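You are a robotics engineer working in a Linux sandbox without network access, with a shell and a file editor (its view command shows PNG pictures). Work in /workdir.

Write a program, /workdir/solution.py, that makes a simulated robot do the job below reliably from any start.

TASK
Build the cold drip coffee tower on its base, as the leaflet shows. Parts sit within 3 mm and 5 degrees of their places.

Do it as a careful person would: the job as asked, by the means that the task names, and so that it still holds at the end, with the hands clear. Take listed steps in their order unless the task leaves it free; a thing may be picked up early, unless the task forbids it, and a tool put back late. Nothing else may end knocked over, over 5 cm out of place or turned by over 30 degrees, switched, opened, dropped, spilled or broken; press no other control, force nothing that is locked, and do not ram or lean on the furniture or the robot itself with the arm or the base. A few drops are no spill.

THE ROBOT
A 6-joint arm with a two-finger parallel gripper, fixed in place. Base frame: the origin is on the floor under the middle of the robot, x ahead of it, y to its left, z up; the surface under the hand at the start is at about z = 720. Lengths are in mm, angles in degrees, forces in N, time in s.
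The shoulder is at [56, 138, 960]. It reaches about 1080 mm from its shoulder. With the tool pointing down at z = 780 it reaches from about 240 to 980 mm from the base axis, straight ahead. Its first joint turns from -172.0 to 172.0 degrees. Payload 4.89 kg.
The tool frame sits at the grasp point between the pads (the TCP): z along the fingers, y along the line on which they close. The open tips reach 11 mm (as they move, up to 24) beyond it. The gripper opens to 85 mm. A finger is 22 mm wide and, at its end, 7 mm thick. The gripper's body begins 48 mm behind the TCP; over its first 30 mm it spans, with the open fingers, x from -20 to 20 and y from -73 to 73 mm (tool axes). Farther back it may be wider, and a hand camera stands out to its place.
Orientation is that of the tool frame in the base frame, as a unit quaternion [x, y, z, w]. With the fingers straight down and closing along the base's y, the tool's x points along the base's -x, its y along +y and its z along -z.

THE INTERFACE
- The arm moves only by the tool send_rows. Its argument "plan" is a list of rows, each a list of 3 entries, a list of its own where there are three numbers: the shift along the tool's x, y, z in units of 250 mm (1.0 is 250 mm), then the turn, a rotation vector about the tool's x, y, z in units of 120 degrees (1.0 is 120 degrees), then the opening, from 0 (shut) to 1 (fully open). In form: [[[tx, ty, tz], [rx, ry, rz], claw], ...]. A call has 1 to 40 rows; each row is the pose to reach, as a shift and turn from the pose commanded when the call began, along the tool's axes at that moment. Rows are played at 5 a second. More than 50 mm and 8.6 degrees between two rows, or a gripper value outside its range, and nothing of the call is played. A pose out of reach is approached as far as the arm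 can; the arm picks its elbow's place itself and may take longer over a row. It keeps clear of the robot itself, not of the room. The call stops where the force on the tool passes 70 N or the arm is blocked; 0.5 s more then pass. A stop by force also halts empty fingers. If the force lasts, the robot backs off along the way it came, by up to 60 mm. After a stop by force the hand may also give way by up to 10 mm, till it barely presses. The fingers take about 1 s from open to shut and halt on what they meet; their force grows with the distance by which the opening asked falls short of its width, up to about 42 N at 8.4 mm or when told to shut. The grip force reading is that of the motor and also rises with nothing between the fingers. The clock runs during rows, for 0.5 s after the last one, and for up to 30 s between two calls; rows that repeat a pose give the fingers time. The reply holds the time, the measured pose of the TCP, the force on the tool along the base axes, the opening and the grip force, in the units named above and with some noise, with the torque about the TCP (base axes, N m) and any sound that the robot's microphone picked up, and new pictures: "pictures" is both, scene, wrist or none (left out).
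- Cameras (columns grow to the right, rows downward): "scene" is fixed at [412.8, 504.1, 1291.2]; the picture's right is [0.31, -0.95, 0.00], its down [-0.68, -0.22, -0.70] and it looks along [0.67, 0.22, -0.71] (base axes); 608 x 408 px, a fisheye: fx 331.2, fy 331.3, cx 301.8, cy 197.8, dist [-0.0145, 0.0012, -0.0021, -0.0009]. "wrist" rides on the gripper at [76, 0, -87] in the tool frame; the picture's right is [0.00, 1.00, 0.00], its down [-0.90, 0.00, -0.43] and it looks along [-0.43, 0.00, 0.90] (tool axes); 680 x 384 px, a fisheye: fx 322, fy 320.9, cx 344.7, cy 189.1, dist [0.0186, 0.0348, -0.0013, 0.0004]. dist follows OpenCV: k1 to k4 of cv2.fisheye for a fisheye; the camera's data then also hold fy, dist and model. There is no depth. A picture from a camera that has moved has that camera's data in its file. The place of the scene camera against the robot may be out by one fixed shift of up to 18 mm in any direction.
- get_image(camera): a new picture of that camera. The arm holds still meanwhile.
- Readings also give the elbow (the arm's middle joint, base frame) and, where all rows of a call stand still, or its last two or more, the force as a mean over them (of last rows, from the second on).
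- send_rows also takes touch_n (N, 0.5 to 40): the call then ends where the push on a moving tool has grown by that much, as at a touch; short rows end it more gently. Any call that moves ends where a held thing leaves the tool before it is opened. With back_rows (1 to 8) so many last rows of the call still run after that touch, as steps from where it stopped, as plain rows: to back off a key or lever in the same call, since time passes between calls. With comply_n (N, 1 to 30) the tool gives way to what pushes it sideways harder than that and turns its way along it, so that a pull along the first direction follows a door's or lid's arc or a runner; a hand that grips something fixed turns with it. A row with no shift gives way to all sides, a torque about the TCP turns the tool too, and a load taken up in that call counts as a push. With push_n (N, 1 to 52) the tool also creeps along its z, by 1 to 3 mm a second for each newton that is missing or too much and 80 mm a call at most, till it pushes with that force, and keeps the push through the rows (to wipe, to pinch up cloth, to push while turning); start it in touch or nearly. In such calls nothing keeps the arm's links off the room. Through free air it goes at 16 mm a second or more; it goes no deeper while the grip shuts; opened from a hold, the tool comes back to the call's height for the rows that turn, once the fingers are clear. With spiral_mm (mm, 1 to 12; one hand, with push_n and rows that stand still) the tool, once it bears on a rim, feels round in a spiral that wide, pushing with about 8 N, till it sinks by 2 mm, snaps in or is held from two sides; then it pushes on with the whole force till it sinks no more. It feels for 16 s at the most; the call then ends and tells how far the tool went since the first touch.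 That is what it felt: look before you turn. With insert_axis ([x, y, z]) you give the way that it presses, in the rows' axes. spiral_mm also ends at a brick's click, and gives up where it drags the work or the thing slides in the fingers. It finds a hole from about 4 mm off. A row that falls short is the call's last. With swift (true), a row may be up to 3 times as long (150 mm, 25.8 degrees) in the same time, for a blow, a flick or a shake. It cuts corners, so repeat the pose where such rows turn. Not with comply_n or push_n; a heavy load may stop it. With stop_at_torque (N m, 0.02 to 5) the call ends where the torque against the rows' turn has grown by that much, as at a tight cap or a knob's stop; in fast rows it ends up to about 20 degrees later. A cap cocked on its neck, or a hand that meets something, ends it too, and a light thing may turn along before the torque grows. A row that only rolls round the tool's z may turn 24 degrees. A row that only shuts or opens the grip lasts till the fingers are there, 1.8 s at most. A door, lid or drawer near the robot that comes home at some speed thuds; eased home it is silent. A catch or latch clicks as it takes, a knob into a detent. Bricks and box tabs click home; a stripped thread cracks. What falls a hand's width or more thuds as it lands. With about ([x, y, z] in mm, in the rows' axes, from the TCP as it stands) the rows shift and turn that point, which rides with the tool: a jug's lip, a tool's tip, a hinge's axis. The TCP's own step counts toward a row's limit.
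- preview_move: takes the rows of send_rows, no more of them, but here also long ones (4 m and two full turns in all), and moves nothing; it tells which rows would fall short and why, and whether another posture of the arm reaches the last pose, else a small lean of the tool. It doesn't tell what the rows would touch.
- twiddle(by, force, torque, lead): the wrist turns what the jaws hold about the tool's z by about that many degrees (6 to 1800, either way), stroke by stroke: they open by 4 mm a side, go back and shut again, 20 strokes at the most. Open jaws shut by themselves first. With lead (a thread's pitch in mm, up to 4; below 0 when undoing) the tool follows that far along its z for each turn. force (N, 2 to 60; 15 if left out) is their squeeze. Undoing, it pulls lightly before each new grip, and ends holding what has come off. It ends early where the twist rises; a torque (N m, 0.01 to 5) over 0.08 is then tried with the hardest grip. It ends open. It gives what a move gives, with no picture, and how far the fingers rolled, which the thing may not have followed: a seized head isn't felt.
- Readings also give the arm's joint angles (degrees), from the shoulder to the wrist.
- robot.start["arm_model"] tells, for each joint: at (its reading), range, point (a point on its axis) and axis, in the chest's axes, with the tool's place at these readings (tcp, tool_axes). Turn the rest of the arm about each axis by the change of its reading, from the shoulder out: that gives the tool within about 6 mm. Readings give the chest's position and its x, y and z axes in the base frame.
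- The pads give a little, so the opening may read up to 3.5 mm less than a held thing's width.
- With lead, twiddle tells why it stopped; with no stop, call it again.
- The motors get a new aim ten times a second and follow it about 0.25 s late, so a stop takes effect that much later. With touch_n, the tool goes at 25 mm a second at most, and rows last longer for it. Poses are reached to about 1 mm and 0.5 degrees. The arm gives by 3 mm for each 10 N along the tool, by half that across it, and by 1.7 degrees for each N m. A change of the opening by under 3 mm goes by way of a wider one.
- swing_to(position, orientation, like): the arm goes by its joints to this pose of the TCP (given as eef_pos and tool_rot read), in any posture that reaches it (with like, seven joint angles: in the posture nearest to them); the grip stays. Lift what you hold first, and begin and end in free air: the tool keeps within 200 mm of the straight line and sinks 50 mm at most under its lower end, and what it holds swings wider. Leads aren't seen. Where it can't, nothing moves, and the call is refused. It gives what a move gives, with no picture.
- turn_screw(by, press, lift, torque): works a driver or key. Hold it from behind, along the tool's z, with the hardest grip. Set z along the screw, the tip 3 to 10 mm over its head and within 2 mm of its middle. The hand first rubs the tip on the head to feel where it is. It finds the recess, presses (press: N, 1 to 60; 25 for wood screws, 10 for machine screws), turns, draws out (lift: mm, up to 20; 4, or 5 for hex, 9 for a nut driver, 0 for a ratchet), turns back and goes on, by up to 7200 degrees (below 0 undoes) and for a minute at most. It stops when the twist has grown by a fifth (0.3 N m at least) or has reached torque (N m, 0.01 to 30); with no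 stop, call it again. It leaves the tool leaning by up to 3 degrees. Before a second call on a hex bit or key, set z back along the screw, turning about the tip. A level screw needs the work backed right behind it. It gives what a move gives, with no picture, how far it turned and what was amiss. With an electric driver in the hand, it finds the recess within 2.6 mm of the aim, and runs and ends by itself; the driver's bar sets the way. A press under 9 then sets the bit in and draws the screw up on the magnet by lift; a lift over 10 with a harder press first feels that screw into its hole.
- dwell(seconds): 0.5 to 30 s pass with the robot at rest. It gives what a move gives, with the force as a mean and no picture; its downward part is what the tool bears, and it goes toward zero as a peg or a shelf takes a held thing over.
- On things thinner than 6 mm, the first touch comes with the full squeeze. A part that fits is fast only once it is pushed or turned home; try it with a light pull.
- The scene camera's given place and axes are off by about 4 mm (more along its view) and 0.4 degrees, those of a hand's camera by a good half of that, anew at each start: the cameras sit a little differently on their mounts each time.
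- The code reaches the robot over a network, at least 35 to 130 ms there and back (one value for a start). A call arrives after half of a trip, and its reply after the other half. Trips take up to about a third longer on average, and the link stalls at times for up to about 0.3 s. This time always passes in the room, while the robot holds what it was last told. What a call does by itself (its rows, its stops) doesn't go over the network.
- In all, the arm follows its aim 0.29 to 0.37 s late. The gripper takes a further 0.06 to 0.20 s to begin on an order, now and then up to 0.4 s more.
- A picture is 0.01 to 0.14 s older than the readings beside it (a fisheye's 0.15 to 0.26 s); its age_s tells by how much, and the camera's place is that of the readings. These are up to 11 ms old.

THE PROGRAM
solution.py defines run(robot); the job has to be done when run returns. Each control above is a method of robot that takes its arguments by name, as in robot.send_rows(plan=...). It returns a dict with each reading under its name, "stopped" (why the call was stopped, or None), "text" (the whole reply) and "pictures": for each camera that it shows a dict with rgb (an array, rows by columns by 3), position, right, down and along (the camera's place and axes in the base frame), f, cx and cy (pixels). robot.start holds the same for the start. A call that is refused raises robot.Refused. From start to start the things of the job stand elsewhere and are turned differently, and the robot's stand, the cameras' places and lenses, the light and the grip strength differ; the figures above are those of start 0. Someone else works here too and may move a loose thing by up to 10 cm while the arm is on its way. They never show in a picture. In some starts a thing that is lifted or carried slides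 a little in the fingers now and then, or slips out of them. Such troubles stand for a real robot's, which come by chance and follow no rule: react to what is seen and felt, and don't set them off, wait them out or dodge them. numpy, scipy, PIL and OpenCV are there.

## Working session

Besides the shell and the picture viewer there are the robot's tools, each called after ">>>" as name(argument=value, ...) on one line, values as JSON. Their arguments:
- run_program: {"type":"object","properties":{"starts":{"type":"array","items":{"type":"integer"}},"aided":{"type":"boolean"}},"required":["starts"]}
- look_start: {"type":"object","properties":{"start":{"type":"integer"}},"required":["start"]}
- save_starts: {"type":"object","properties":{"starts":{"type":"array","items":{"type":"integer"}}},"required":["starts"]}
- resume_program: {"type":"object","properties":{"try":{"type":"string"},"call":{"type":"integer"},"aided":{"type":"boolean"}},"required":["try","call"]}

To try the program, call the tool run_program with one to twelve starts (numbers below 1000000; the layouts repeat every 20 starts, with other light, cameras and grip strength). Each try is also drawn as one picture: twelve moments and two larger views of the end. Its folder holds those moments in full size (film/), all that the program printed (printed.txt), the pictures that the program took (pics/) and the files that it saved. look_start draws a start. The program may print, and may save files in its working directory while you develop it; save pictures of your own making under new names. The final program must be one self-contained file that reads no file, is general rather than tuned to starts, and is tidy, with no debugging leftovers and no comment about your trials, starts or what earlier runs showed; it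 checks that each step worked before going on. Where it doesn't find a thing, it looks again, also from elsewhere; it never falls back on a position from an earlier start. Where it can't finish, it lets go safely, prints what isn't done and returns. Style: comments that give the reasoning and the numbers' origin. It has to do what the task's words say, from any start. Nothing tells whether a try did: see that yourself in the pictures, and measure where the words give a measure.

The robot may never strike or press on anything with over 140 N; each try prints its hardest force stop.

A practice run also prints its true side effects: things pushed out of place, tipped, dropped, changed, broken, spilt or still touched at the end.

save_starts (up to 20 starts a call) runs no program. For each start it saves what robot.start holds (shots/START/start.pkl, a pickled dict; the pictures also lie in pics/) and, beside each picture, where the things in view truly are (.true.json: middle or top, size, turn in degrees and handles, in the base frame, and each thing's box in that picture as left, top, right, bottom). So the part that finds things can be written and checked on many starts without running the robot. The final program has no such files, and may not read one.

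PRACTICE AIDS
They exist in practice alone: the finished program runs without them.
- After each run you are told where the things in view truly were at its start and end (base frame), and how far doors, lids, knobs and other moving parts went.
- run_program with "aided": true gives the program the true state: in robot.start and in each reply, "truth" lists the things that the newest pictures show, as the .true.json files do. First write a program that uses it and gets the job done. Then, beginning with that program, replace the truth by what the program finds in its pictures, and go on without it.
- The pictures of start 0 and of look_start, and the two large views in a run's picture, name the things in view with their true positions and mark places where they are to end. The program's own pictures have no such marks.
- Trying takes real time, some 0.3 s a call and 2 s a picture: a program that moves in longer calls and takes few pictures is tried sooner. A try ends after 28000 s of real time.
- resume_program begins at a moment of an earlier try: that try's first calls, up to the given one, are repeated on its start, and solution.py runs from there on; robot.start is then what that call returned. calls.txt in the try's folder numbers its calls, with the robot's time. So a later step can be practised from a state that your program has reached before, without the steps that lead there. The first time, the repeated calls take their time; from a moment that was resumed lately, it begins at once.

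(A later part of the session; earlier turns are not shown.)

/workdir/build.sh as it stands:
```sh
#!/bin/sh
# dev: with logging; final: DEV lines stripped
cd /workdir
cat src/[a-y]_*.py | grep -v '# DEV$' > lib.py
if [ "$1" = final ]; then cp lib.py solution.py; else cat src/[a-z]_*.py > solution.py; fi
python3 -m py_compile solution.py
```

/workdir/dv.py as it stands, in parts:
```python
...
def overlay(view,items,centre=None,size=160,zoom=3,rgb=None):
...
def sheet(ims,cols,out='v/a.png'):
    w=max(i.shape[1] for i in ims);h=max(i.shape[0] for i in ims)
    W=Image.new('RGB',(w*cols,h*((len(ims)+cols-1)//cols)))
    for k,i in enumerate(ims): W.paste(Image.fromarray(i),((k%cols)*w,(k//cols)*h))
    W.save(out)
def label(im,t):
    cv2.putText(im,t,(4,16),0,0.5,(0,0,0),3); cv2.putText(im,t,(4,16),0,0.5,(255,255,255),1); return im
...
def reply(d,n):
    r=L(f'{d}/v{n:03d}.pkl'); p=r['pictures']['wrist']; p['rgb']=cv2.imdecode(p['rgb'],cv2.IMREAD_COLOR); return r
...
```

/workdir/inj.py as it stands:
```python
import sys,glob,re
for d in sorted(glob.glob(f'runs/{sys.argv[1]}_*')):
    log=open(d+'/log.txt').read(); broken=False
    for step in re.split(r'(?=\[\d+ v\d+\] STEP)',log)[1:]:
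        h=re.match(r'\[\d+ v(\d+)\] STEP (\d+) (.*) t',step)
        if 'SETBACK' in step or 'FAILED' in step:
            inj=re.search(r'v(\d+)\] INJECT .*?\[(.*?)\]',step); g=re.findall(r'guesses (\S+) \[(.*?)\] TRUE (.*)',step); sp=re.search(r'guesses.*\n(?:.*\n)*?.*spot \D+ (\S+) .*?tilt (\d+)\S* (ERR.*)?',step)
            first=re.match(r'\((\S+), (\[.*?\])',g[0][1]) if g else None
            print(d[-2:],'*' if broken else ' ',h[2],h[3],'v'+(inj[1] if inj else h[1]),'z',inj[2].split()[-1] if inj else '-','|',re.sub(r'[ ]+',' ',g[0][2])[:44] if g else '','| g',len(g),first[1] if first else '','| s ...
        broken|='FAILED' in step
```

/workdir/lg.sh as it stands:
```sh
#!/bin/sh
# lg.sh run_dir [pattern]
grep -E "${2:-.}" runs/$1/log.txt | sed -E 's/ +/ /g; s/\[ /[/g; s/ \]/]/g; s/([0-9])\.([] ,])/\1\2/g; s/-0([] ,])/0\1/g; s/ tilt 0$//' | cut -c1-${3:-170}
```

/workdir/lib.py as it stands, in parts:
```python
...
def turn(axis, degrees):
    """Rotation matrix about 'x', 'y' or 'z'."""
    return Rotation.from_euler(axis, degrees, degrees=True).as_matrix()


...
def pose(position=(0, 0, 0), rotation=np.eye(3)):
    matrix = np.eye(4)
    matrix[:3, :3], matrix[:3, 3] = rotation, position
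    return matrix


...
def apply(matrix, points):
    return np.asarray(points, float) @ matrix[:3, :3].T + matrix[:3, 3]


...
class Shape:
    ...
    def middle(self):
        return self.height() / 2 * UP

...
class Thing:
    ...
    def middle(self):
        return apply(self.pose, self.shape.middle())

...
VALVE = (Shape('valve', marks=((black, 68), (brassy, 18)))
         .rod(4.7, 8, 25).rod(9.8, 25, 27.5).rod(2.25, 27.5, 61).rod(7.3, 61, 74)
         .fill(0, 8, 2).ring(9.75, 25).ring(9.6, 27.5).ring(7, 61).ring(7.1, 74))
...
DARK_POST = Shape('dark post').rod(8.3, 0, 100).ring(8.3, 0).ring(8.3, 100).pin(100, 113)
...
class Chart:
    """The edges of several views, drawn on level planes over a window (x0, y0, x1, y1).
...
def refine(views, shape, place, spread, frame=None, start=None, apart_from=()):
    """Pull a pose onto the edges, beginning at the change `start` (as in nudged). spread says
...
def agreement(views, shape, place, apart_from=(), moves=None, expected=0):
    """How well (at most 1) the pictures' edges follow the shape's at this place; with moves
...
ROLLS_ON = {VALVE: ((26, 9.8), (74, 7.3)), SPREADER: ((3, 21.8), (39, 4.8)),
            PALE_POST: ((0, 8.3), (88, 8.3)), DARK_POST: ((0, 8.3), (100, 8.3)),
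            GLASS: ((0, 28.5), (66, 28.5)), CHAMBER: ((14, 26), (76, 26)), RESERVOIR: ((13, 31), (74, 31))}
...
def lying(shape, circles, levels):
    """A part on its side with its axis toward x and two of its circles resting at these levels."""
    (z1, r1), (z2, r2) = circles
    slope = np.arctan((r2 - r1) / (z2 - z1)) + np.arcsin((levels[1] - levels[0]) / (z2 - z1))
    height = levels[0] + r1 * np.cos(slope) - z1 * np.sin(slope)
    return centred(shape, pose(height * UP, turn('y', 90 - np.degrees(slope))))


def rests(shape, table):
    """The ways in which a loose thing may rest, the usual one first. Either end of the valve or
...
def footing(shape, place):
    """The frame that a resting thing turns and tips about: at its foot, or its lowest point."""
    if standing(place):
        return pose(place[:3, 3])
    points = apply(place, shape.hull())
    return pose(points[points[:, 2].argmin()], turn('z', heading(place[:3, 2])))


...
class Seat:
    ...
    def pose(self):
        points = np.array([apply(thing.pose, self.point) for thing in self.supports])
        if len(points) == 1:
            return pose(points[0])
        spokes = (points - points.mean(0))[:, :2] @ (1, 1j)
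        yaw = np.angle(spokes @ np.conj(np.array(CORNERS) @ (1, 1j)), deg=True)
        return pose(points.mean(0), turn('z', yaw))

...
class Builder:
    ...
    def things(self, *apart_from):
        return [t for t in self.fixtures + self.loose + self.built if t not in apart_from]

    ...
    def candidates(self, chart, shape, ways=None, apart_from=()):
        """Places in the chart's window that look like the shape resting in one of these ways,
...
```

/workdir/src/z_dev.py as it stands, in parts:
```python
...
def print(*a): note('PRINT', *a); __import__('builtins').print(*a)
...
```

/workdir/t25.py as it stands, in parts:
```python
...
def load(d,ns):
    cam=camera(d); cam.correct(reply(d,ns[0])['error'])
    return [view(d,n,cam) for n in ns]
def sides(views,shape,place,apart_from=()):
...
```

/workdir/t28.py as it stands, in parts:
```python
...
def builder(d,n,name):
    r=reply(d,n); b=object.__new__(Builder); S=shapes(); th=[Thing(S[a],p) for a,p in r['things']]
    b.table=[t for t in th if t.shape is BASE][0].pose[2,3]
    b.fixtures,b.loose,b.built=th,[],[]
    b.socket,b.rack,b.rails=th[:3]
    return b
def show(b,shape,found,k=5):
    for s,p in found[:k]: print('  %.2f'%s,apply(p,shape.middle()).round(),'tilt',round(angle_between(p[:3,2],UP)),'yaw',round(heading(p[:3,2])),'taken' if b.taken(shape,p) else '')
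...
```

```bash
cd /workdir && cat src/z_dev.py; cat dv.py; cat t25.py t28.py t31.py
```

```text
# ---- development only
import pickle, time, traceback
np.set_printoptions(suppress=True, precision=1, linewidth=250)
STATE = {'n': 0, 'calls': 0, 'robot': None, 't': 0, 'truth': []}
def fmt(a):
    if isinstance(a, (float, np.floating)): return f'{a:.2f}'
    return str(a)
def note(*a):
    with open('log.txt', 'a') as f: f.write(f"[{STATE['calls']} v{STATE['n']}] " + ' '.join(map(fmt, a)) + '\n')
def ypr(tool):
    yaw = heading(tool[:3, 1]) - 90
    return np.array([wrap(yaw), rotvec(down(yaw).T @ tool[:3, :3])[1]])
def delta(a, b, frame):
    m = inverse(frame) @ b @ inverse(a) @ frame
    return np.r_[m[:3, 3], rotvec(m)]
def true_of(self, thing, place):
    key = {'base': 'tower base', 'deck': 'holed deck', 'reservoir': 'water reservoir', 'valve': 'drip valve', 'lid': 'walnut lid', 'rack': 'peg board'}.get(thing.shape.name, thing.shape.name)
    c = apply(place, thing.shape.middle())
    T = [t for t in STATE['truth'] if t['name'] == key]
    if not T: return ''
    t = min(T, key=lambda t: np.linalg.norm(c - t['centre']))
    return f"ERR {c - t['centre']} tilt {t['tilt']}"
def truth_now(thing):
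    key = {'base': 'tower base', 'deck': 'holed deck', 'reservoir': 'water reservoir', 'valve': 'drip valve', 'lid': 'walnut lid'}.get(thing.shape.name, thing.shape.name)
    b = STATE['builder']; others = [t.middle() for t in b.things(thing) if t.shape is thing.shape]
    return 'TRUE ' + ' '.join(f"{t['centre']} tilt {t['tilt']} yaw {t['yaw']}" for t in STATE['seen'] if t['name'] == key and all(np.linalg.norm(o - t['centre']) > 8 for o in others))[:110]
def keep(view, thing, place, tag):
    with open('fits.pkl', 'ab') as f: pickle.dump((view.n, thing.shape.name, place, tag), f)
def note_follow(views, thing, place, frame, fits, kept, moved):
    STATE['follow'] = f"k{kept:.2f} m{moved:.2f}" + (f" {delta(place, fits[1], frame)}" if moved > kept + 0.04 else '')
    if moved > kept + 0.04: note('  follow', thing.shape.name, STATE['follow'], 'kept', delta(place, fits[0], frame))
def note_fit(self, views, thing, place, score):
    note(' fit', thing.shape.name, len(views), score, 'moved', place[:3, 3] - thing.pose[:3, 3], rotvec(place @ inverse(thing.pose)), true_of(self, thing, place))
    keep(views[-1], thing, place, 'fit')
def save_view(self, view, reply):
    STATE['n'] += 1; view.n = STATE['n']
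    if reply.get('truth') is not None:
        STATE['truth'] = reply['truth']; STATE['builder'] = self
        STATE['seen'] = reply['truth'] + [t for t in STATE.get('seen', []) if all(t['name'] != u['name'] or np.linalg.norm(np.subtract(t['centre'], u['centre'])) > 3 for u in reply['truth'])]
    r = dict(reply); p = dict(r['pictures']['wrist']); p['rgb'] = cv2.imencode('.png', p['rgb'])[1]; r['pictures'] = {'wrist': p}
    r['error'] = self.camera.error; r['things'] = [(t.shape.name, t.pose) for t in self.things()]; r['call'] = STATE['calls']
    r['held'] = None if self.held is None else (self.held.shape.name, self.hold)
    pickle.dump(r, open(f"v{STATE['n']:03d}.pkl", 'wb'))
class Spy:
    def __init__(s, robot): s.r = robot; s.start = robot.start; s.Refused = robot.Refused
    def send_rows(s, **k):
        b = STATE.get('builder'); drop = STATE.get('drop')
        if drop is not None and b.held is not None and len(k['plan']) > 2 and 'touch_n' not in k:
            if drop < len(k['plan']):
                rows = k['plan'][:drop + 2]
                for row in rows[drop:]: row[2] = min((b.width + 14) / 85, 1)
                s.r.send_rows(plan=rows); STATE['calls'] += 2; STATE['drop'] = None; STATE['seen'] = []
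                r = s.r.send_rows(plan=[[[0, 0, 0], [0, 0, 0], rows[-1][2]]] * 2)
                note('INJECT', b.held.shape.name, np.array(r['eef_pos']), r['width']); r['stopped'] = 'test drop'
                return r
            STATE['drop'] -= len(k['plan'])
        r = s.r.send_rows(**k); STATE['calls'] += 1
        if r['stopped'] and 'as much as was asked' not in r['stopped']: note('STOP', r['stopped'])
        if 'sound' in r['text'] or 'heard' in r['text'] or 'thud' in r['text'] or 'click' in r['text']: note('SOUND', [l for l in r['text'].split('\n') if 'sound' in l or 'heard' in l or 'thud' in l or 'click' in l])
        with open('moves.pkl', 'ab') as f: pickle.dump((k, {a: b for a, b in r.items() if a not in ('pictures', 'truth')}), f)
        return r
    def preview_move(s, **k):
        r = s.r.preview_move(**k); STATE['calls'] += 1
        if 'every row is in reach' not in r['text']: note('PREVIEW', r['text'][:300].replace('\n', ' | '))
        return r
    def __getattr__(s, n): return getattr(s.r, n)
SHAPES = {v.name: v for v in list(globals().values()) if isinstance(v, Shape)}
RESUME = None
INJECT = None
#INJECT
#RESUME
real_fit = Builder.fit
def dev_fit(self, shape, seat):
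    k = STATE['step'] = STATE.get('step', -1) + 1
    if RESUME and k < RESUME['step']: return self.built[k + 1]
    st = dict(step=k, call=STATE['calls'], table=self.table, error=self.camera.error, aim=self.arm.aim, opening=self.arm.opening, start=STATE['start'],
              **{n: [(t.shape.name, t.pose) for t in getattr(self, n)] for n in ('fixtures', 'loose', 'built')})
    pickle.dump(st, open(f'state{k:02d}.pkl', 'wb')); note('STEP', k, shape.name, 't', self.arm.reply['t'])
    if INJECT:
        rng = np.random.default_rng(int(abs(self.base.pose[0, 3]) * 1000) + k)
        STATE['drop'] = None if rng.random() > INJECT.get(shape.name, 0) else int(rng.integers(0, 5) if rng.random() < 0.55 else rng.integers(5, 22))
        if STATE.get('broken'):
            if STATE['drop'] is None: STATE['drop'] = int(rng.integers(0, 5))
            seat = Spot(shape, self.next_part(shape).pose)
            if not standing(seat.pose): return self.base
        try:
            if STATE.get('broken'): return dev_lone(self, shape, seat)
            return real_fit(self, shape, seat)
        except Stuck as e:
            note('FAILED', e, truth_now(STATE['part'])); STATE['broken'] = True; STATE['drop'] = None
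            self.withdraw(); part = STATE['part']; self.loose.remove(part); self.fixtures.append(part)
            return part
    return real_fit(self, shape, seat)
def dev_lone(self, shape, seat):
    part = real_fit(self, shape, seat); self.built.remove(part); self.fixtures.append(part); return part
real_next = Builder.next_part
def dev_next(self, shape):
    STATE['part'] = real_next(self, shape); return STATE['part']
Builder.next_part = dev_next
Builder.fit = dev_fit
if RESUME:
    def dev_stock(self):
        self.table, self.arm.aim, self.arm.opening = RESUME['table'], RESUME['aim'], RESUME['opening']; self.camera.correct(RESUME['error'])
        for n in ('fixtures', 'loose', 'built'): setattr(self, n, [Thing(SHAPES[a], b) for a, b in RESUME[n]])
        self.base, self.socket, self.rack, self.rails = self.built[0], *self.fixtures[:3]
        STATE['calls'] = RESUME['call']
    Builder.take_stock = dev_stock
real_run = run
def print(*a): note('PRINT', *a); __import__('builtins').print(*a)
def run(robot):
    t0 = time.process_time(); spy = Spy(robot)
    if RESUME:
        st = dict(RESUME['start']); st['pictures'] = {'wrist': dict(st['pictures']['wrist'], rgb=np.zeros((384, 680, 3), np.uint8))}
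        real_init = Builder.__init__
        def dev_init(self, r):
            r.start = st; real_init(self, r); self.arm.reply = robot.start
        Builder.__init__ = dev_init
        STATE['start'] = RESUME['start']
    else:
        st = robot.start
        STATE['start'] = {k: st[k] for k in ('eef_pos', 'tool_rot', 'width', 'chest position', 'arm_model')}
        STATE['start']['pictures'] = {'wrist': {k: v for k, v in st['pictures']['wrist'].items() if k != 'rgb'}}
    try: real_run(spy)
    except Exception:
        note(traceback.format_exc()); print(traceback.format_exc()[-700:])
    note('END cpu', time.process_time() - t0)
# dev helpers
import pickle,glob,time,sys,cv2,numpy as np
from PIL import Image
np.set_printoptions(suppress=True,precision=2,linewidth=200)
L=lambda f:pickle.load(open(f,'rb'))
def overlay(view,items,centre=None,size=160,zoom=3,rgb=None):
    from lib import apply
    im=np.clip(view.image if rgb is None else rgb,0,255).astype(np.uint8)
    pts=[view.project(apply(p,view.edges(s,p,a)[0])) for s,p,a in items]
    if centre is None:
        allp=np.vstack(pts); centre=(allp.min(0)+allp.max(0))/2 if len(allp) else np.array([340,190])
    M=np.array([[zoom,0,size*zoom/2-centre[0]*zoom],[0,zoom,size*zoom/2-centre[1]*zoom]],float)
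    out=cv2.warpAffine(im,M,(int(size*zoom),int(size*zoom)),flags=cv2.INTER_CUBIC)
    for P,col in zip(pts,[(0,255,0),(255,0,255),(0,255,255),(255,0,0)]*5):
        for u in P: cv2.circle(out,tuple(np.round((M[:,:2]@u+M[:,2])*8).astype(int)),7,col,-1,cv2.LINE_AA,3)
    return out
def sheet(ims,cols,out='v/a.png'):
    w=max(i.shape[1] for i in ims);h=max(i.shape[0] for i in ims)
    W=Image.new('RGB',(w*cols,h*((len(ims)+cols-1)//cols)))
    for k,i in enumerate(ims): W.paste(Image.fromarray(i),((k%cols)*w,(k//cols)*h))
    W.save(out)
def label(im,t):
    cv2.putText(im,t,(4,16),0,0.5,(0,0,0),3); cv2.putText(im,t,(4,16),0,0.5,(255,255,255),1); return im
def shapes():
    import lib
    return {v.name:v for v in vars(lib).values() if isinstance(v,lib.Shape)}
def reply(d,n):
    r=L(f'{d}/v{n:03d}.pkl'); p=r['pictures']['wrist']; p['rgb']=cv2.imdecode(p['rgb'],cv2.IMREAD_COLOR); return r
def camera(d):
    import lib
    return lib.Camera(reply(d,1))
def view(d,n,cam,things=True):
    import lib
    r=reply(d,n); S=shapes()
    th=[lib.Thing(S[a],b) for a,b in r['things']] if things else []
    v=lib.View(cam,r,th); v.r=r; v.th=th; v.n=n; return v
def stream(f):
    out=[]
    with open(f,'rb') as h:
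        while True:
            try: out.append(pickle.load(h))
            except EOFError: return out
def own(v,name,place):
    c=[t for t in v.th if t.shape.name==name]
    return [min(c,key=lambda t:np.linalg.norm(t.pose[:3,3]-place[:3,3]))] if c else []
from dv import *
from lib import *
import lib
def load(d,ns):
    cam=camera(d); cam.correct(reply(d,ns[0])['error'])
    return [view(d,n,cam) for n in ns]
def sides(views,shape,place,apart_from=()):
    total,count=np.zeros(4),np.zeros(4)
    for v in views:
        points,normals=v.edges(shape,place,apart_from)
        if not len(points): continue
        pixels=v.project(apply(place,points))
        foot,middle=v.project(apply(place,[(0,0,0),shape.middle()]))
        n=normals@(1,1j); n*=np.sign(((pixels-middle)*normals).sum(1))
        side=np.round(np.angle(n/((middle-foot)@(1,1j)+1e-9))/(np.pi/2)).astype(int)%4
        seen=sample(v.directions,pixels[None])[0]@(1,1j)
        np.add.at(total,side,(seen*np.conj(n**2)).real); np.add.at(count,side,1)
    return total/(count+3)
def cands(V,shape,ways,window,step=1.5):
    chart=Chart(V,window,step,90); out=[]
    for rest in ways:
        yaws=turns(shape,rest)
        for place in chart.matches(shape,rest,yaws,8):
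            spread=(2,2,0,0,2*(not standing(rest)),3*(len(yaws)>1))
            place=refine(V,shape,place,spread,footing(shape,place))
            out.append((agreement(V,shape,place),sides(V,shape,place),place))
    return out
if __name__=='__main__':
  tilted=lambda: centred(RESERVOIR,pose((720+16.5*np.sin(np.radians(41)))*UP,turn('y',41)))
  for d,ns,c,shape in (('runs/014_start74',[105,106],(910,269),RESERVOIR),('runs/014_start74',[107,108],(910,269),RESERVOIR),('runs/014_start74',[109,110],(750,410),RESERVOIR),('runs/014_start71',[105,106],(546,106),RESERVOIR),('runs/014_start75',[96,97],(430,680),DARK_POST)):
    V=load(d,ns); t=time.time()
    ways=rests(shape,720)+([tilted()] if shape is RESERVOIR else [])
    out=cands(V,shape,ways,(c[0]-200,c[1]-200,c[0]+200,c[1]+200))
    print(d,ns,round(time.time()-t))
    for key in (lambda e:-e[0],lambda e:-e[1].min()):
        for s,sd,p in sorted(out,key=key)[:4]: print('  %.2f'%s,sd,apply(p,shape.middle()).round(),round(angle_between(p[:3,2],UP)))
        print()
from t25 import *
def builder(d,n,name):
    r=reply(d,n); b=object.__new__(Builder); S=shapes(); th=[Thing(S[a],p) for a,p in r['things']]
    b.table=[t for t in th if t.shape is BASE][0].pose[2,3]
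    b.fixtures,b.loose,b.built=th,[],[]
    b.socket,b.rack,b.rails=th[:3]
    return b
def show(b,shape,found,k=5):
    for s,p in found[:k]: print('  %.2f'%s,apply(p,shape.middle()).round(),'tilt',round(angle_between(p[:3,2],UP)),'yaw',round(heading(p[:3,2])),'taken' if b.taken(shape,p) else '')
if __name__=='__main__':
  for d,ns,c,shape in (('runs/014_start74',[107,108],(910,269),RESERVOIR),('runs/014_start74',[107],(910,269),RESERVOIR),('runs/014_start74',[109,110],(750,410),RESERVOIR),('runs/014_start71',[105,106],(546,106),RESERVOIR),('runs/014_start75',[96,97],(430,680),DARK_POST),('runs/014_start75',[85,86],(600,540),DARK_POST)):
    V=load(d,ns); t=time.time(); b=builder(d,ns[0],shape.name)
    found=b.candidates(Chart(V,(c[0]-90,c[1]-90,c[0]+90,c[1]+90),1.25,90),shape,rests(shape,b.table))
    print(d,ns,round(time.time()-t)); show(b,shape,found)
  ims=[]
  for d,n0,shape in (('runs/014_start71',113,RESERVOIR),('runs/014_start75',89,DARK_POST)):
    V=load(d,range(n0,n0+7)); O=[view(d,n,V[0].camera) for n in range(1,8)]; b=builder(d,n0,''); t=time.time()
    for v,o in zip(V,O):
        v.keep_news(o,[t for t in b.things() if t.shape not in (RACK,LEAFLETS)],b.table); ims.append(cv2.resize((v.image*(0.3+0.7*v.free[...,None])).astype(np.uint8),None,fx=.5,fy=.5,interpolation=cv2.INTER_AREA))
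    found=b.candidates(Chart(V,WORKTOP,2.5,90),shape,rests(shape,b.table))
    print(d,round(time.time()-t)); show(b,shape,found,8)
  sheet(ims,4)
from t28 import *
d='runs/014_start71'; b=builder(d,105,''); th=b.fixtures
V=load(d,range(113,120)); b.first_views=[view(d,n,V[0].camera) for n in range(1,8)]
calls=iter([[107,108],[105,106]])
b.survey=lambda t:V; b.look_down=lambda *a:load(d,next(calls))
part=Thing(RESERVOIR,pose((766,-57,720))); b.loose=[part]
b.seek(part); print(part.middle(),angle_between(part.pose[:3,2],UP), b.find_again(part,load(d,[106])), b.measure(part,load(d,[105,106])),part.middle())
b.fixtures=[t for t in th if t.shape not in LOOSE]; b.loose=[]
print([s.name for s in b.find_loose(b.first_views)],[(t.shape.name,t.middle().round()) for t in b.loose])
p=[t for t in b.loose if t.shape is RESERVOIR][0]; print(b.find_again(p,load(d,[103])))
```

```bash
cd /workdir && ls runs | tr '\n' ' '; echo; for d in runs/00[5-9]_* runs/01[0-4]_*; do if [ -f $d/log.txt ]; then n=$(grep -c "slipped" $d/log.txt); if [ $n -gt 0 ]; then echo "== $d"; grep -B3 -A2 "SETBACK.*slipped" $d/log.txt | grep -E "grip|take|SETBACK|SOUND|STOP|put|hold" | sed -E 's/ +/ /g' | cut -c1-130; fi; fi; done | head -120
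```

```text
002_start0 003_start0 004_start0 005_start0 006_start20 006_start21 006_start22 006_start23 006_start24 006_start25 007_start26 007_start27 007_start28 007_start29 007_start32 007_start34 007_start35 007_start36 008_start1 009_start0 010_start41 010_start42 010_start44 010_start48 011_start0 012_start50 012_start51 012_start53 012_start57 013_start60 013_start61 013_start62 013_start63 013_start64 013_start65 013_start66 013_start67 014_start68 014_start69 014_start70 014_start71 014_start72 014_start73 014_start74 014_start75 015_start76 015_start77 015_start78 015_start79 015_start80 015_start81 016_start76 016_start77 016_start78 016_start79 016_start80 016_start81 
== runs/012_start57
[621 v101] grip 14.90 40.80 miss [-0.3 1.6 1.2] F [0.3, -0.3, -0.7]
[625 v101] put 39.90 [ 30. -48.3]
[627 v101] STOP stopped in row 15: the held thing left the tool; the commanded pose is now the measured one
[627 v101] SETBACK valve it slipped out of the fingers
[636 v103] take valve [613.6 398.9 731.4] yaw,pitch [-42.1 0. ] open 85 room 6.98
== runs/013_start62
[198 v50] grip 37.70 32.00 miss [-0.5 0. 0.6] F [-0.4, 0.2, 0.2]
[199 v50] STOP stopped in row 7: the held thing left the tool; the commanded pose is now the measured one
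[199 v50] SETBACK deck it slipped out of the fingers
[213 v54] take deck [618.2 485.2 732. ] yaw,pitch [-39.5 0. ] open 47 room 7.48
== runs/014_start69
[295 v68] grip 9.40 26.70 miss [-1.1 0.7 0.1] F [-1.2, 0.6, 0.8]
[296 v68] STOP stopped in row 7: the held thing left the tool; the commanded pose is now the measured one
[296 v68] SETBACK drip spreader it slipped out of the fingers
[309 v72] take drip spreader [423.3 358.1 720. ] yaw,pitch [15. 0.] open 25.40 room 12.74
[456 v104] grip 38.20 25.90 miss [0.4 0.3 0.3] F [0.2, 0.1, 0.8]
[457 v104] STOP stopped in row 7: the held thing left the tool; the commanded pose is now the measured one
[457 v104] SETBACK deck it slipped out of the fingers
[471 v108] take deck [732.8 371.4 732. ] yaw,pitch [-40.9 0. ] open 47 room 7.07
== runs/014_start71
[413 v104] grip 61.60 24.50 miss [ 0.4 -0.5 0.2] F [0.2, 0.4, -1.2]
[414 v104] STOP stopped in row 7: the held thing left the tool; the commanded pose is now the measured one
[414 v104] SETBACK reservoir it slipped out of the fingers
[468 v121] take reservoir [778.5 493.2 764.1] yaw,pitch [-131. 0.] open 78 room 4.08
== runs/014_start74
[413 v104] STOP stopped in row 8: the held thing left the tool; the commanded pose is now the measured one
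[413 v104] SOUND ['heard: thud']
[413 v104] SETBACK reservoir it slipped out of the fingers
[432 v110] take reservoir [752.8 414.6 748.7] yaw,pitch [-136.6 0. ] open 78 room 7.35
== runs/014_start75
[314 v80] grip 16.80 21.20 miss [-0.6 -0. -0.1] F [0.3, 0.3, 0.5]
[315 v80] STOP stopped in row 7: the held thing left the tool; the commanded pose is now the measured one
[315 v80] SETBACK dark post it slipped out of the fingers
[368 v97] take dark post [446.7 678.6 738.3] yaw,pitch [136.5 45. ] open 33 room 20.72
```

```bash
cd /workdir && python3 inj.py 016 | cut -c1-200 | head -90
```

```text
76   0 catch glass v20 z 811. | [712.0, 83.0, 753.0] tilt 0 yaw -36.0 | g 1 0.68 | sp ('0.71', '0', '[0.1 0.3 0. ]') | sb 1 
76   1 cork ring v35 z 821.6 | [825.0, 10.0, 727.0] tilt 0 yaw 113.0 | g 1 0.85 | sp ('0.82', '0', '[-0.4 0.5 0.4]') | sb 1 
76   6 deck v69 z - | [776.0, 460.0, 737.0] tilt 0 yaw -50.0 [779. | g 1 0.86 | sp ('0.87', '0', '[0.5 0.5 0. ]') | sb 1 
76   8 drip spreader v89 z 791.4 | [603.0, 269.0, 740.0] tilt 0 yaw -22.0 | g 1 0.7 | sp ('0.78', '0', '[ 0.4 -0.1 -0.4]') | sb 1 
76   11 dark post v113 z 930.9 | [541.0, 474.0, 786.0] tilt 20 yaw -57.0 | g 7 0.28 | sp ('0.21', '80', '[ 20.4 45.7 -44.6]') | sb 18 FAILED
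76 * 12 dark post v205 z 922.9 |  | g 0  | sp  | sb 1 
76 * 14 reservoir v214 z 882.6 |  | g 0  | sp  | sb 1 
76 * 16 lid v218 z 783.6 |  | g 0  | sp  | sb 1 
77   0 catch glass v20 z 877. | [685.0, -47.0, 749.0] tilt 90 yaw 153.0 | g 4 0.61 | sp ('0.53', '89', '[ 0.2 0.1 -0.4] ') | sb 5 
77   1 cork ring v71 z - |  | g 0  | sp  | sb 10 FAILED
77 * 2 pale post v163 z 868.9 |  | g 0  | sp  | sb 1 
77 * 3 pale post v167 z 842.4 |  | g 0  | sp  | sb 1 
77 * 4 pale post v171 z 913. |  | g 0  | sp  | sb 1 
77 * 5 pale post v175 z 872.4 |  | g 0  | sp  | sb 1 
77 * 6 deck v179 z 803.5 | [802.0, 438.0, 737.0] tilt 0 yaw -41.0 | g 5 0.85 | sp ('0.85', '0', '[-0.3 -0.1 0. ]') | sb 15 FAILED
77 * 7 coffee chamber v228 z 814.1 | [630.0, 371.0, 758.0] tilt 0 yaw 40.0 | g 1 0.68 | sp ('0.65', '0', '[ 0.1 -0.2 0. ]') | sb 1 
77 * 8 drip spreader v239 z 799.7 | [578.0, 278.0, 733.0] tilt 115 yaw -66.0 | g 1 0.49 | sp ('0.59', '113', '[ 0.3 -0.2 -0.8] t') | sb 2 
77 * 9 dark post v255 z 880.2 |  | g 0  | sp  | sb 1 
77 * 10 dark post v259 z 857.9 |  | g 0  | sp  | sb 1 
77 * 12 dark post v268 z 881.3 |  | g 0  | sp  | sb 1 
77 * 13 deck v272 z 801.5 | [904.0, 313.0, 737.0] tilt 0 yaw -45.0 | g 1 0.88 | sp ('0.87', '0', '[-0.6 0.1 0. ]') | sb 3 
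77 * 14 reservoir v287 z 859.6 |  | g 0  | sp  | sb 1 
77 * 16 lid v291 z 857.8 |  | g 1 0.68 | sp ('0.67', '0', '') | sb 2 
78   0 catch glass v20 z 810.9 | [911.0, 173.0, 753.0] tilt 0 yaw -61.0 | g 1 0.66 | sp ('0.70', '0', '[-0.4 0.5 0. ]') | sb 1 
78   2 pale post v38 z 851. | [552.0, 452.0, 786.0] tilt 0 yaw -41.0 | g 1 0.62 | sp ('0.70', '0', '[-0.3 0.2 0. ]') | sb 1 
78   6 deck v69 z 905. | [571.0, 143.0, 740.0] tilt 12 yaw -42.0 | g 1 0.52 | sp ('0.53', '0', '[-0. -1.3 -3. ] ') | sb 1 
78   7 coffee chamber v81 z 884.7 | [437.0, 191.0, 746.0] tilt 90 yaw -13.0 | g 1 0.45 | sp ('0.51', '90', '[ 0.1 0. -0.3] ') | sb 1 
78   8 drip spreader v102 z 819.5 | [555.0, 337.0, 740.0] tilt 0 yaw -47.0 | g 1 0.7 | sp ('0.78', '0', '[ 0.3 -0.1 -0.4]') | sb 1 
78   12 dark post v132 z 1102.1 | [740.0, 254.0, 729.0] tilt 90 yaw 46.0 | g 4 0.29 | sp ('0.16', '92', '[ 91.3 314.2 17.3] ') | sb 1 FAILED
78 * 13 deck v167 z 786.3 | [819.0, 301.0, 737.0] tilt 0 yaw -41.0 | g 9 0.82 | sp ('0.83', '0', '[-0.3 -0.2 0. ]') | sb 11 FAILED
78 * 14 reservoir v207 z 817.8 |  | g 0  | sp  | sb 1 
79   3 pale post v38 z 922.6 | [488.0, 445.0, 739.0] tilt 90 yaw 33.0 | g 1 0.44 | sp ('0.54', '89', '[-0.4 0.3 -1.6] ') | sb 1 
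79   5 pale post v63 z 849.2 | [417.0, 406.0, 786.0] tilt 0 yaw -37.0 | g 1 0.65 | sp ('0.68', '0', '[0.2 0.2 0. ]') | sb 1 
79   6 deck v75 z 826.8 | [681.0, 412.0, 737.0] tilt 0 yaw -46.0 | g 1 0.83 | sp ('0.84', '0', '[0. 0.6 0. ]') | sb 1 
79   7 coffee chamber v87 z 841.1 | [487.0, 126.0, 758.0] tilt 0 yaw -48.0 | g 1 0.71 | sp ('0.69', '0', '[-0.3 -0.4 0. ]') | sb 1 
79   9 dark post v105 z 851.4 | [520.0, 460.0, 786.0] tilt 0 yaw -37.0 | g 1 0.72 | sp ('0.74', '0', '[ 0.3 -0.5 0.5]') | sb 1 
79   12 dark post v129 z 930.1 | [448.0, 449.0, 786.0] tilt 0 yaw -53.0 | g 1 0.69 | sp ('0.69', '0', '[ 0.6 -0.3 0.5]') | sb 1 
79   13 deck v141 z 775.3 | [797.0, 305.0, 737.0] tilt 0 yaw -45.0 | g 1 0.86 | sp ('0.88', '0', '[-0.4 -0.3 0. ]') | sb 1 
79   14 reservoir v153 z 860.3 | [897.0, 178.0, 757.0] tilt 0 yaw 124.0 | g 1 0.71 | sp ('0.74', '0', '[ 0.2 -0.2 0. ]') | sb 1 
79   16 lid v175 z 782.9 |  | g 1 0.7 | sp ('0.72', '0', '') | sb 1 
80   0 catch glass v20 z 856.6 | [581.0, 481.0, 748.0] tilt 90 yaw -40.0 | g 14 0.48 | sp ('0.36', '90', '[0.2 0.5 0.3] ') | sb 10 FAILED
80 * 1 cork ring v120 z 821.9 |  | g 0  | sp  | sb 1 
80 * 2 pale post v124 z 912.2 |  | g 0  | sp  | sb 1 
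80 * 3 pale post v128 z 869.7 |  | g 0  | sp  | sb 1 
80 * 4 pale post v132 z 912.4 |  | g 0  | sp  | sb 1 
80 * 5 pale post v136 z 921.3 |  | g 0  | sp  | sb 1 
80 * 6 deck v140 z 803.9 | [676.0, 529.0, 737.0] tilt 0 yaw -48.0 | g 1 0.85 | sp ('0.83', '0', '[-0.1 -0.2 -0. ]') | sb 3 
80 * 7 coffee chamber v165 z 865. | [427.0, 335.0, 758.0] tilt 0 yaw 54.0 [423.0 | g 2 0.69 | sp ('0.65', '0', '[0.1 0.5 0. ]') | sb 6 
80 * 8 drip spreader v181 z - | [547.0, 496.0, 740.0] tilt 0 yaw 42.0 | g 9 0.68 | sp ('0.75', '0', '[ 0.4 0.3 -0.4]') | sb 11 FAILED
80 * 9 dark post v221 z 859.4 |  | g 0  | sp  | sb 1 
80 * 10 dark post v225 z 851.3 |  | g 0  | sp  | sb 1 
80 * 11 dark post v229 z 850.5 |  | g 0  | sp  | sb 1 
80 * 12 dark post v233 z 851.4 |  | g 0  | sp  | sb 1 
80 * 13 deck v237 z 846.3 |  | g 0  | sp  | sb 1 
80 * 14 reservoir v241 z 820.9 |  | g 0  | sp  | sb 1 
80 * 16 lid v245 z 863.2 |  | g 1 0.66 | sp ('0.67', '0', '') | sb 2 
81   0 catch glass v20 z 802.1 | [552.0, 91.0, 753.0] tilt 0 yaw 47.0 | g 1 0.66 | sp ('0.68', '0', '[0.5 0. 0. ]') | sb 1 
81   2 pale post v38 z 869.5 | [429.0, 363.0, 786.0] tilt 0 yaw -51.0 | g 1 0.62 | sp ('0.70', '0', '[ 0.6 -0.7 0. ]') | sb 1 
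81   6 deck v66 z - | [619.0, 416.0, 737.0] tilt 0 yaw -44.0 | g 1 0.87 | sp ('0.88', '0', '[ 0.8 -0.4 0. ]') | sb 1 
81   7 coffee chamber v80 z 813.4 | [489.0, 141.0, 758.0] tilt 0 yaw 24.0 | g 1 0.7 | sp ('0.67', '0', '[ 0.1 -0.2 0. ]') | sb 1 
81   8 drip spreader v92 z 871.9 | [301.0, 419.0, 740.0] tilt 0 yaw 149.0 | g 1 0.72 | sp ('0.71', '0', '[ 0.3 -0.2 -0.4]') | sb 1 
81   10 dark post v110 z 993.9 | [523.0, 482.0, 729.0] tilt 90 yaw -51.0 | g 10 0.34 | sp ('0.28', '82', '[-4.2 0.5 3.1] ') | sb 3 FAILED
81 * 11 dark post v193 z 904.6 |  | g 0  | sp  | sb 1 
81 * 13 deck v202 z 784.2 |  | g 0  | sp  | sb 1 
```

```bash
cd /workdir && cat t16.py; ./lg.sh 016_start81 'v11[0-9]\]|v12[0-9]\]' 200 | head -40; python3 t16.py runs/016_start81 111 112 113 114
```

```text
from dv import *
import lib
d=sys.argv[1]; cam=camera(d); ims=[]
for n in map(int,sys.argv[2:]):
    r=reply(d,n); im=r['pictures']['wrist']['rgb'].copy(); ims.append(label(im,str(n)))
sheet(ims,2)
[428 v110] fit dark post 1 0.71 moved [0.1 -0.1 0] [-0.1 0 0] ERR [1.1 0.5 0.5]
[428 v110] fit dark post 2 0.76 moved [0 0 0] [0 0 0] ERR [1 0.4 0.5]
[431 v110] grip 16.80 23.30 miss [0.4 -0.6 -0.3] F [-0.5, -0.1, 0.7]
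[432 v110] put 19.33 [30 0]
[435 v110] INJECT dark post [473.6 440.7 993.9] 30.90
[435 v110] PRINT dark post: it slipped out of the fingers; trying again
[435 v110] SETBACK dark post it slipped out of the fingers
[442 v112] guesses None [(0.34, [509.0, 472.0, 740.0]), (0.32, [509.0, 474.0, 735.0]), (0.31, [666.0, 361.0, 753.0])] TRUE [523.0, 482.0, 729.0] tilt 90 yaw -51.0
[448 v114] spot dark post 0.28 [473.7 449.2 725.2] tilt 82.92 ERR [-4.2 0.5 3.1] tilt 90
[454 v116] spot dark post 0.26 [641.5 350.7 730] tilt 0.00 ERR [36.5 76.7 -108.5]
[475 v123] guesses 0 [(0.48, [522.0, 483.0, 731.0]), (0.41, [522.0, 483.0, 737.0]), (0.36, [515.0, 471.0, 736.0])] TRUE [523.0, 482.0, 729.0] tilt 90 yaw -51.0
```

View /workdir/v/a.png

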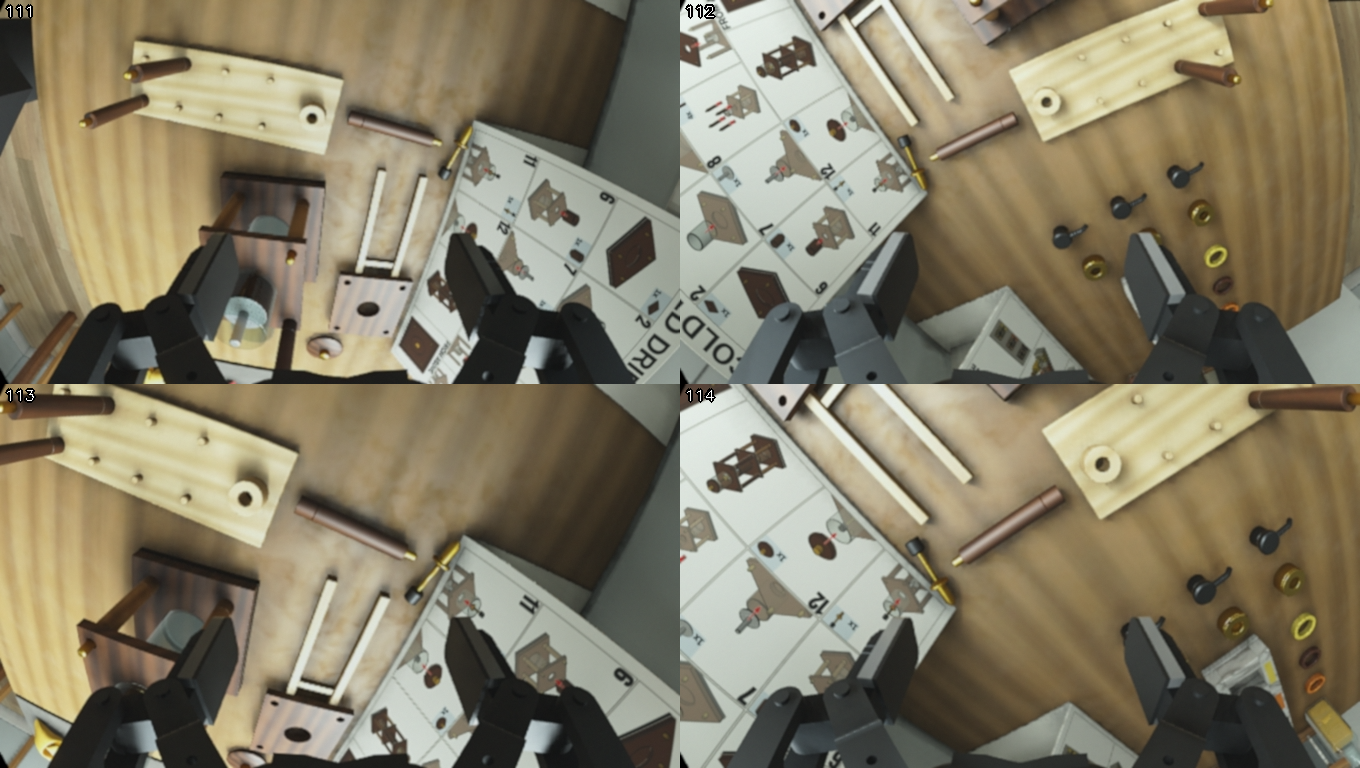

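```bash
cd /workdir && ./build.sh && cat > t32.py <<'E'
from t28 import *
d='runs/016_start81'
for ns in ([111,112],[113,114]):
    V=load(d,ns); b=builder(d,ns[0],''); shape=DARK_POST
    flat=lying(shape,ROLLS_ON[shape],(b.table,b.table))
    best=[]
    for yaw in range(0,360,4):
        p=pose((523,482,0),turn('z',yaw))@flat
        best.append((agreement(V,shape,p),yaw,p))
    s,yaw,p=max(best,key=lambda e:e[0]); p=refine(V,shape,p,(2,2,0,0,0,3),footing(shape,p))
    print(ns,b.table,yaw,s,agreement(V,shape,p),sides(V,shape,p),apply(p,shape.middle()))
    found=b.candidates(Chart(V,(523-60,482-60,523+60,482+60),1,90),shape,rests(shape,b.table)); show(b,shape,found)
    print([(t.shape.name,t.middle().round()) for t in b.things() if t.shape is VALVE or t.shape is DARK_POST])
ims=[overlay(v,[(shape,p,())],size=170,zoom=3.5) for v in V]
sheet(ims,2)
E
python3 t32.py
```

```text
[111, 112] 720.0 40 0.43270855075592546 0.4864152338428523 [0.02 0.69 0.26 0.72] [523.53 480.97 728.3 ]
  0.35 [509. 472. 743.] tilt 85 yaw -133 
  0.33 [509. 474. 735.] tilt 91 yaw -133 
  0.30 [523. 480. 729.] tilt 87 yaw 38 taken
  0.27 [509. 473. 734.] tilt 86 yaw -133 
  0.26 [515. 482. 744.] tilt 85 yaw 35 
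[('dark post', array([309., 262., 786.])), ('dark post', array([316., 336., 786.])), ('valve', array([557., 514., 729.])), ('dark post', array([605., 273., 895.]))]
[113, 114] 720.0 40 0.48111678950179126 0.5540186943433689 [0.16 0.76 0.4  0.66] [523.46 481.1  728.3 ]
  0.29 [519. 482. 733.] tilt 85 yaw 37 
  0.23 [518. 483. 738.] tilt 92 yaw 35 
  0.23 [516. 483. 740.] tilt 78 yaw 36 
  0.22 [521. 484. 727.] tilt 89 yaw 42 taken
  0.20 [507. 478. 735.] tilt 90 yaw -140 
[('dark post', array([309., 262., 786.])), ('dark post', array([316., 336., 786.])), ('valve', array([557., 514., 729.])), ('dark post', array([605., 273., 895.]))]
```

View /workdir/v/a.png

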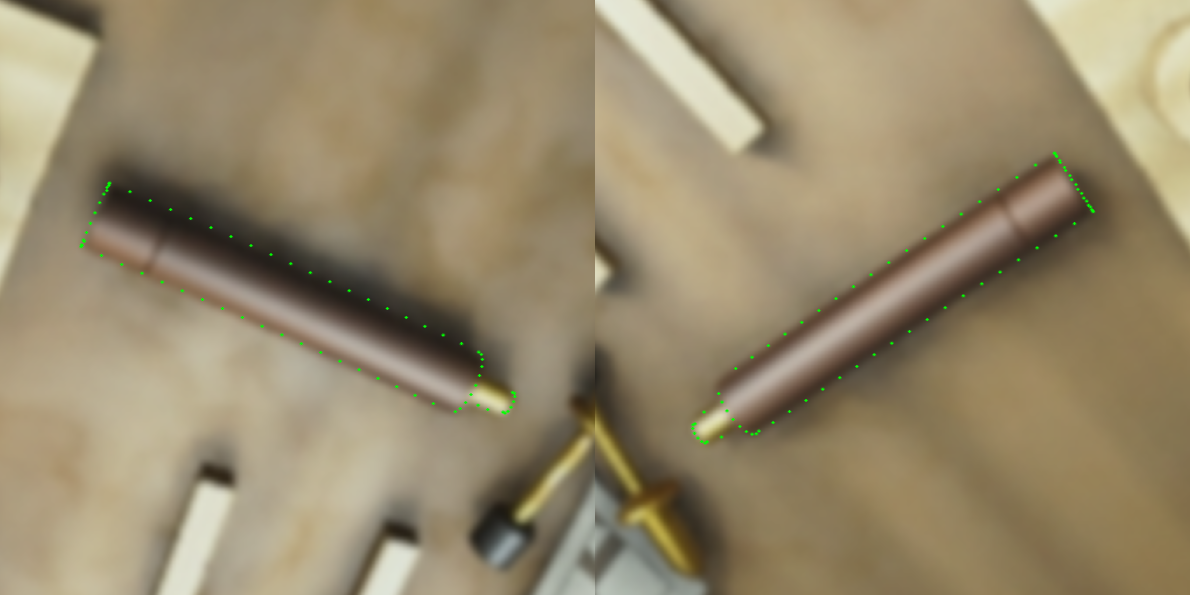

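```bash
cd /workdir && grep -h "END cpu" runs/01[346]*/log.txt | tr '\n' ' '; echo; ./lg.sh 016_start76 'v1(1[3-9]|[23][0-9]|4[0-5])\]' 190 | grep -v PRINT | head -24; ./lg.sh 016_start78 'v1(3[2-9]|[45][0-9]|6[0-5])\]' 190 | grep -v PRINT| head -24; python3 - <<'E'
from dv import *
ims=[]
for d,ns in (('runs/016_start76',(114,115)),('runs/016_start78',(133,134))):
    for n in ns: ims.append(label(reply(d,n)['pictures']['wrist']['rgb'].copy(),str(n)))
sheet(ims,2)
E
```

```text
[444 v107] END cpu 246.08 [507 v123] END cpu 318.20 [487 v116] END cpu 272.71 [508 v116] END cpu 286.78 [444 v107] END cpu 242.23 [410 v94] END cpu 851.88 [457 v109] END cpu 255.76 [531 v112] END cpu 291.04 [534 v131] END cpu 318.55 [638 v143] END cpu 364.87 [513 v128] END cpu 310.93 [605 v160] END cpu 1237.85 [545 v131] END cpu 311.39 [527 v131] END cpu 288.64 [535 v139] END cpu 915.85 [476 v131] END cpu 647.91 [840 v220] END cpu 1091.98 [1840 v302] END cpu 483.95 [818 v214] END cpu 872.28 [745 v185] END cpu 607.52 [874 v256] END cpu 664.65 [782 v214] END cpu 1508.87 
[438 v113] fit dark post 1 0.74 moved [-0.3 -0.2 0] [0 0 0] ERR [0 -0.2 0.5]
[438 v113] fit dark post 2 0.81 moved [0.1 0 0] [0 0 0] ERR [0 -0.1 0.5]
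[441 v113] grip 16.80 37.10 miss [-1.1 -0.6 0.1] F [1.0, -0.7, -0.9]
[443 v113] INJECT dark post [552.8 462.1 930.9] 31.90
[443 v113] SETBACK dark post it slipped out of the fingers
[450 v115] guesses None [(0.28, [515.0, 427.0, 753.0]), (0.26, [368.0, 549.0, 776.0]), (0.25, [524.0, 353.0, 742.0])] TRUE [541.0, 474.0, 786.0] tilt 20 yaw -57.0
[472 v121] MISS 3.10
[474 v122] guesses 0 [(0.27, [504.0, 422.0, 739.0]), (0.22, [530.0, 489.0, 786.0]), (0.17, [535.0, 398.0, 738.0])] TRUE [541.0, 474.0, 786.0] tilt 20 yaw -57.0
[480 v124] spot dark post 0.21 [473.7 381.5 732.1] tilt 80.59 ERR [20.4 45.7 -44.6]
[486 v126] spot dark post 0.23 [565.2 496.3 720] tilt 0.00 ERR [24.2 22.3 -9.5] tilt 20
[508 v133] guesses -12 [(0.38, [359.0, 663.0, 750.0]), (0.38, [234.0, 785.0, 743.0]), (0.3, [363.0, 658.0, 749.0])] TRUE [541.0, 474.0, 786.0] tilt 20 yaw -57.0
[514 v135] spot dark post 0.34 [400.4 626.8 729.3] tilt 78.33 ERR [-181.1 190.5 -45.3] tilt 20
[520 v137] spot dark post 0.27 [209.9 818.7 729.4] tilt 77.35 ERR [-294.4 303.6 -44.2] tilt 20
[527 v139] spot dark post 0.16 [1021.2 277.5 751.6] tilt 91.63 ERR [215.7 18.7 -146]
[529 v132] fit dark post 1 0.75 moved [0.2 -0.1 0] [0 0 0] ERR [0.6 0.3 0.5]
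[529 v132] fit dark post 2 0.79 moved [-0.1 0.1 0] [0 0 0] ERR [0.5 0.3 0.5]
[532 v132] grip 17.00 29.00 miss [0.1 0.4 -0.5] F [-0.2, 0.3, -0.7]
[534 v132] put 20.25 [0 0]
[537 v132] INJECT dark post [599.5 196.9 1102.1] 31.60
[537 v132] SETBACK dark post it slipped out of the fingers
[544 v134] guesses None [(0.29, [461.0, 369.0, 739.0]), (0.26, [595.0, 178.0, 751.0]), (0.24, [774.0, 221.0, 747.0])] TRUE [740.0, 254.0, 729.0] tilt 90 yaw 46.0
[567 v141] guesses 0 [(0.29, [789.0, 596.0, 776.0]), (0.28, [783.0, 589.0, 786.0]), (0.24, [359.0, 568.0, 776.0])] TRUE [740.0, 254.0, 729.0] tilt 90 yaw 46.0
[573 v143] spot dark post 0.16 [788.8 605.4 749] tilt 92.76 ERR [91.3 314.2 17.3] tilt 90
[579 v145] spot dark post 0.16 [350.5 545.7 720] tilt 0.00 ERR [-271.5 233.7 -118.5]
[601 v152] guesses -12 [(0.31, [964.0, -8.0, 746.0]), (0.3, [252.0, 627.0, 752.0]), (0.28, [250.0, 622.0, 733.0])] TRUE [740.0, 254.0, 729.0] tilt 90 yaw 46.0
[607 v154] spot dark post 0.30 [966.5 53.2 752.3] tilt 96.67 ERR [220.4 -256.5 16.7] tilt 90
[613 v156] spot dark post 0.34 [294.2 591.4 729.6] tilt 78.13 ERR [-368.5 316.8 -153.8]
[634 v163] guesses 12 [(0.31, [296.0, 677.0, 740.0]), (0.3, [295.0, 677.0, 743.0]), (0.29, [295.0, 677.0, 739.0])] TRUE [740.0, 254.0, 729.0] tilt 90 yaw 46.0
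[640 v165] spot dark post 0.35 [340.1 639.2 733.3] tilt 78.86 ERR [-322.9 364.6 -150.8]
[640 v165] FAILED the dark post is nowhere to be seen TRUE [740.0, 254.0, 729.0] tilt 90 yaw 46.0
[641 v165] STEP 13 deck t 1658.30
[641 v165] take deck [803.1 280 732] yaw,pitch [-42 0] open 55 room 10.02
```

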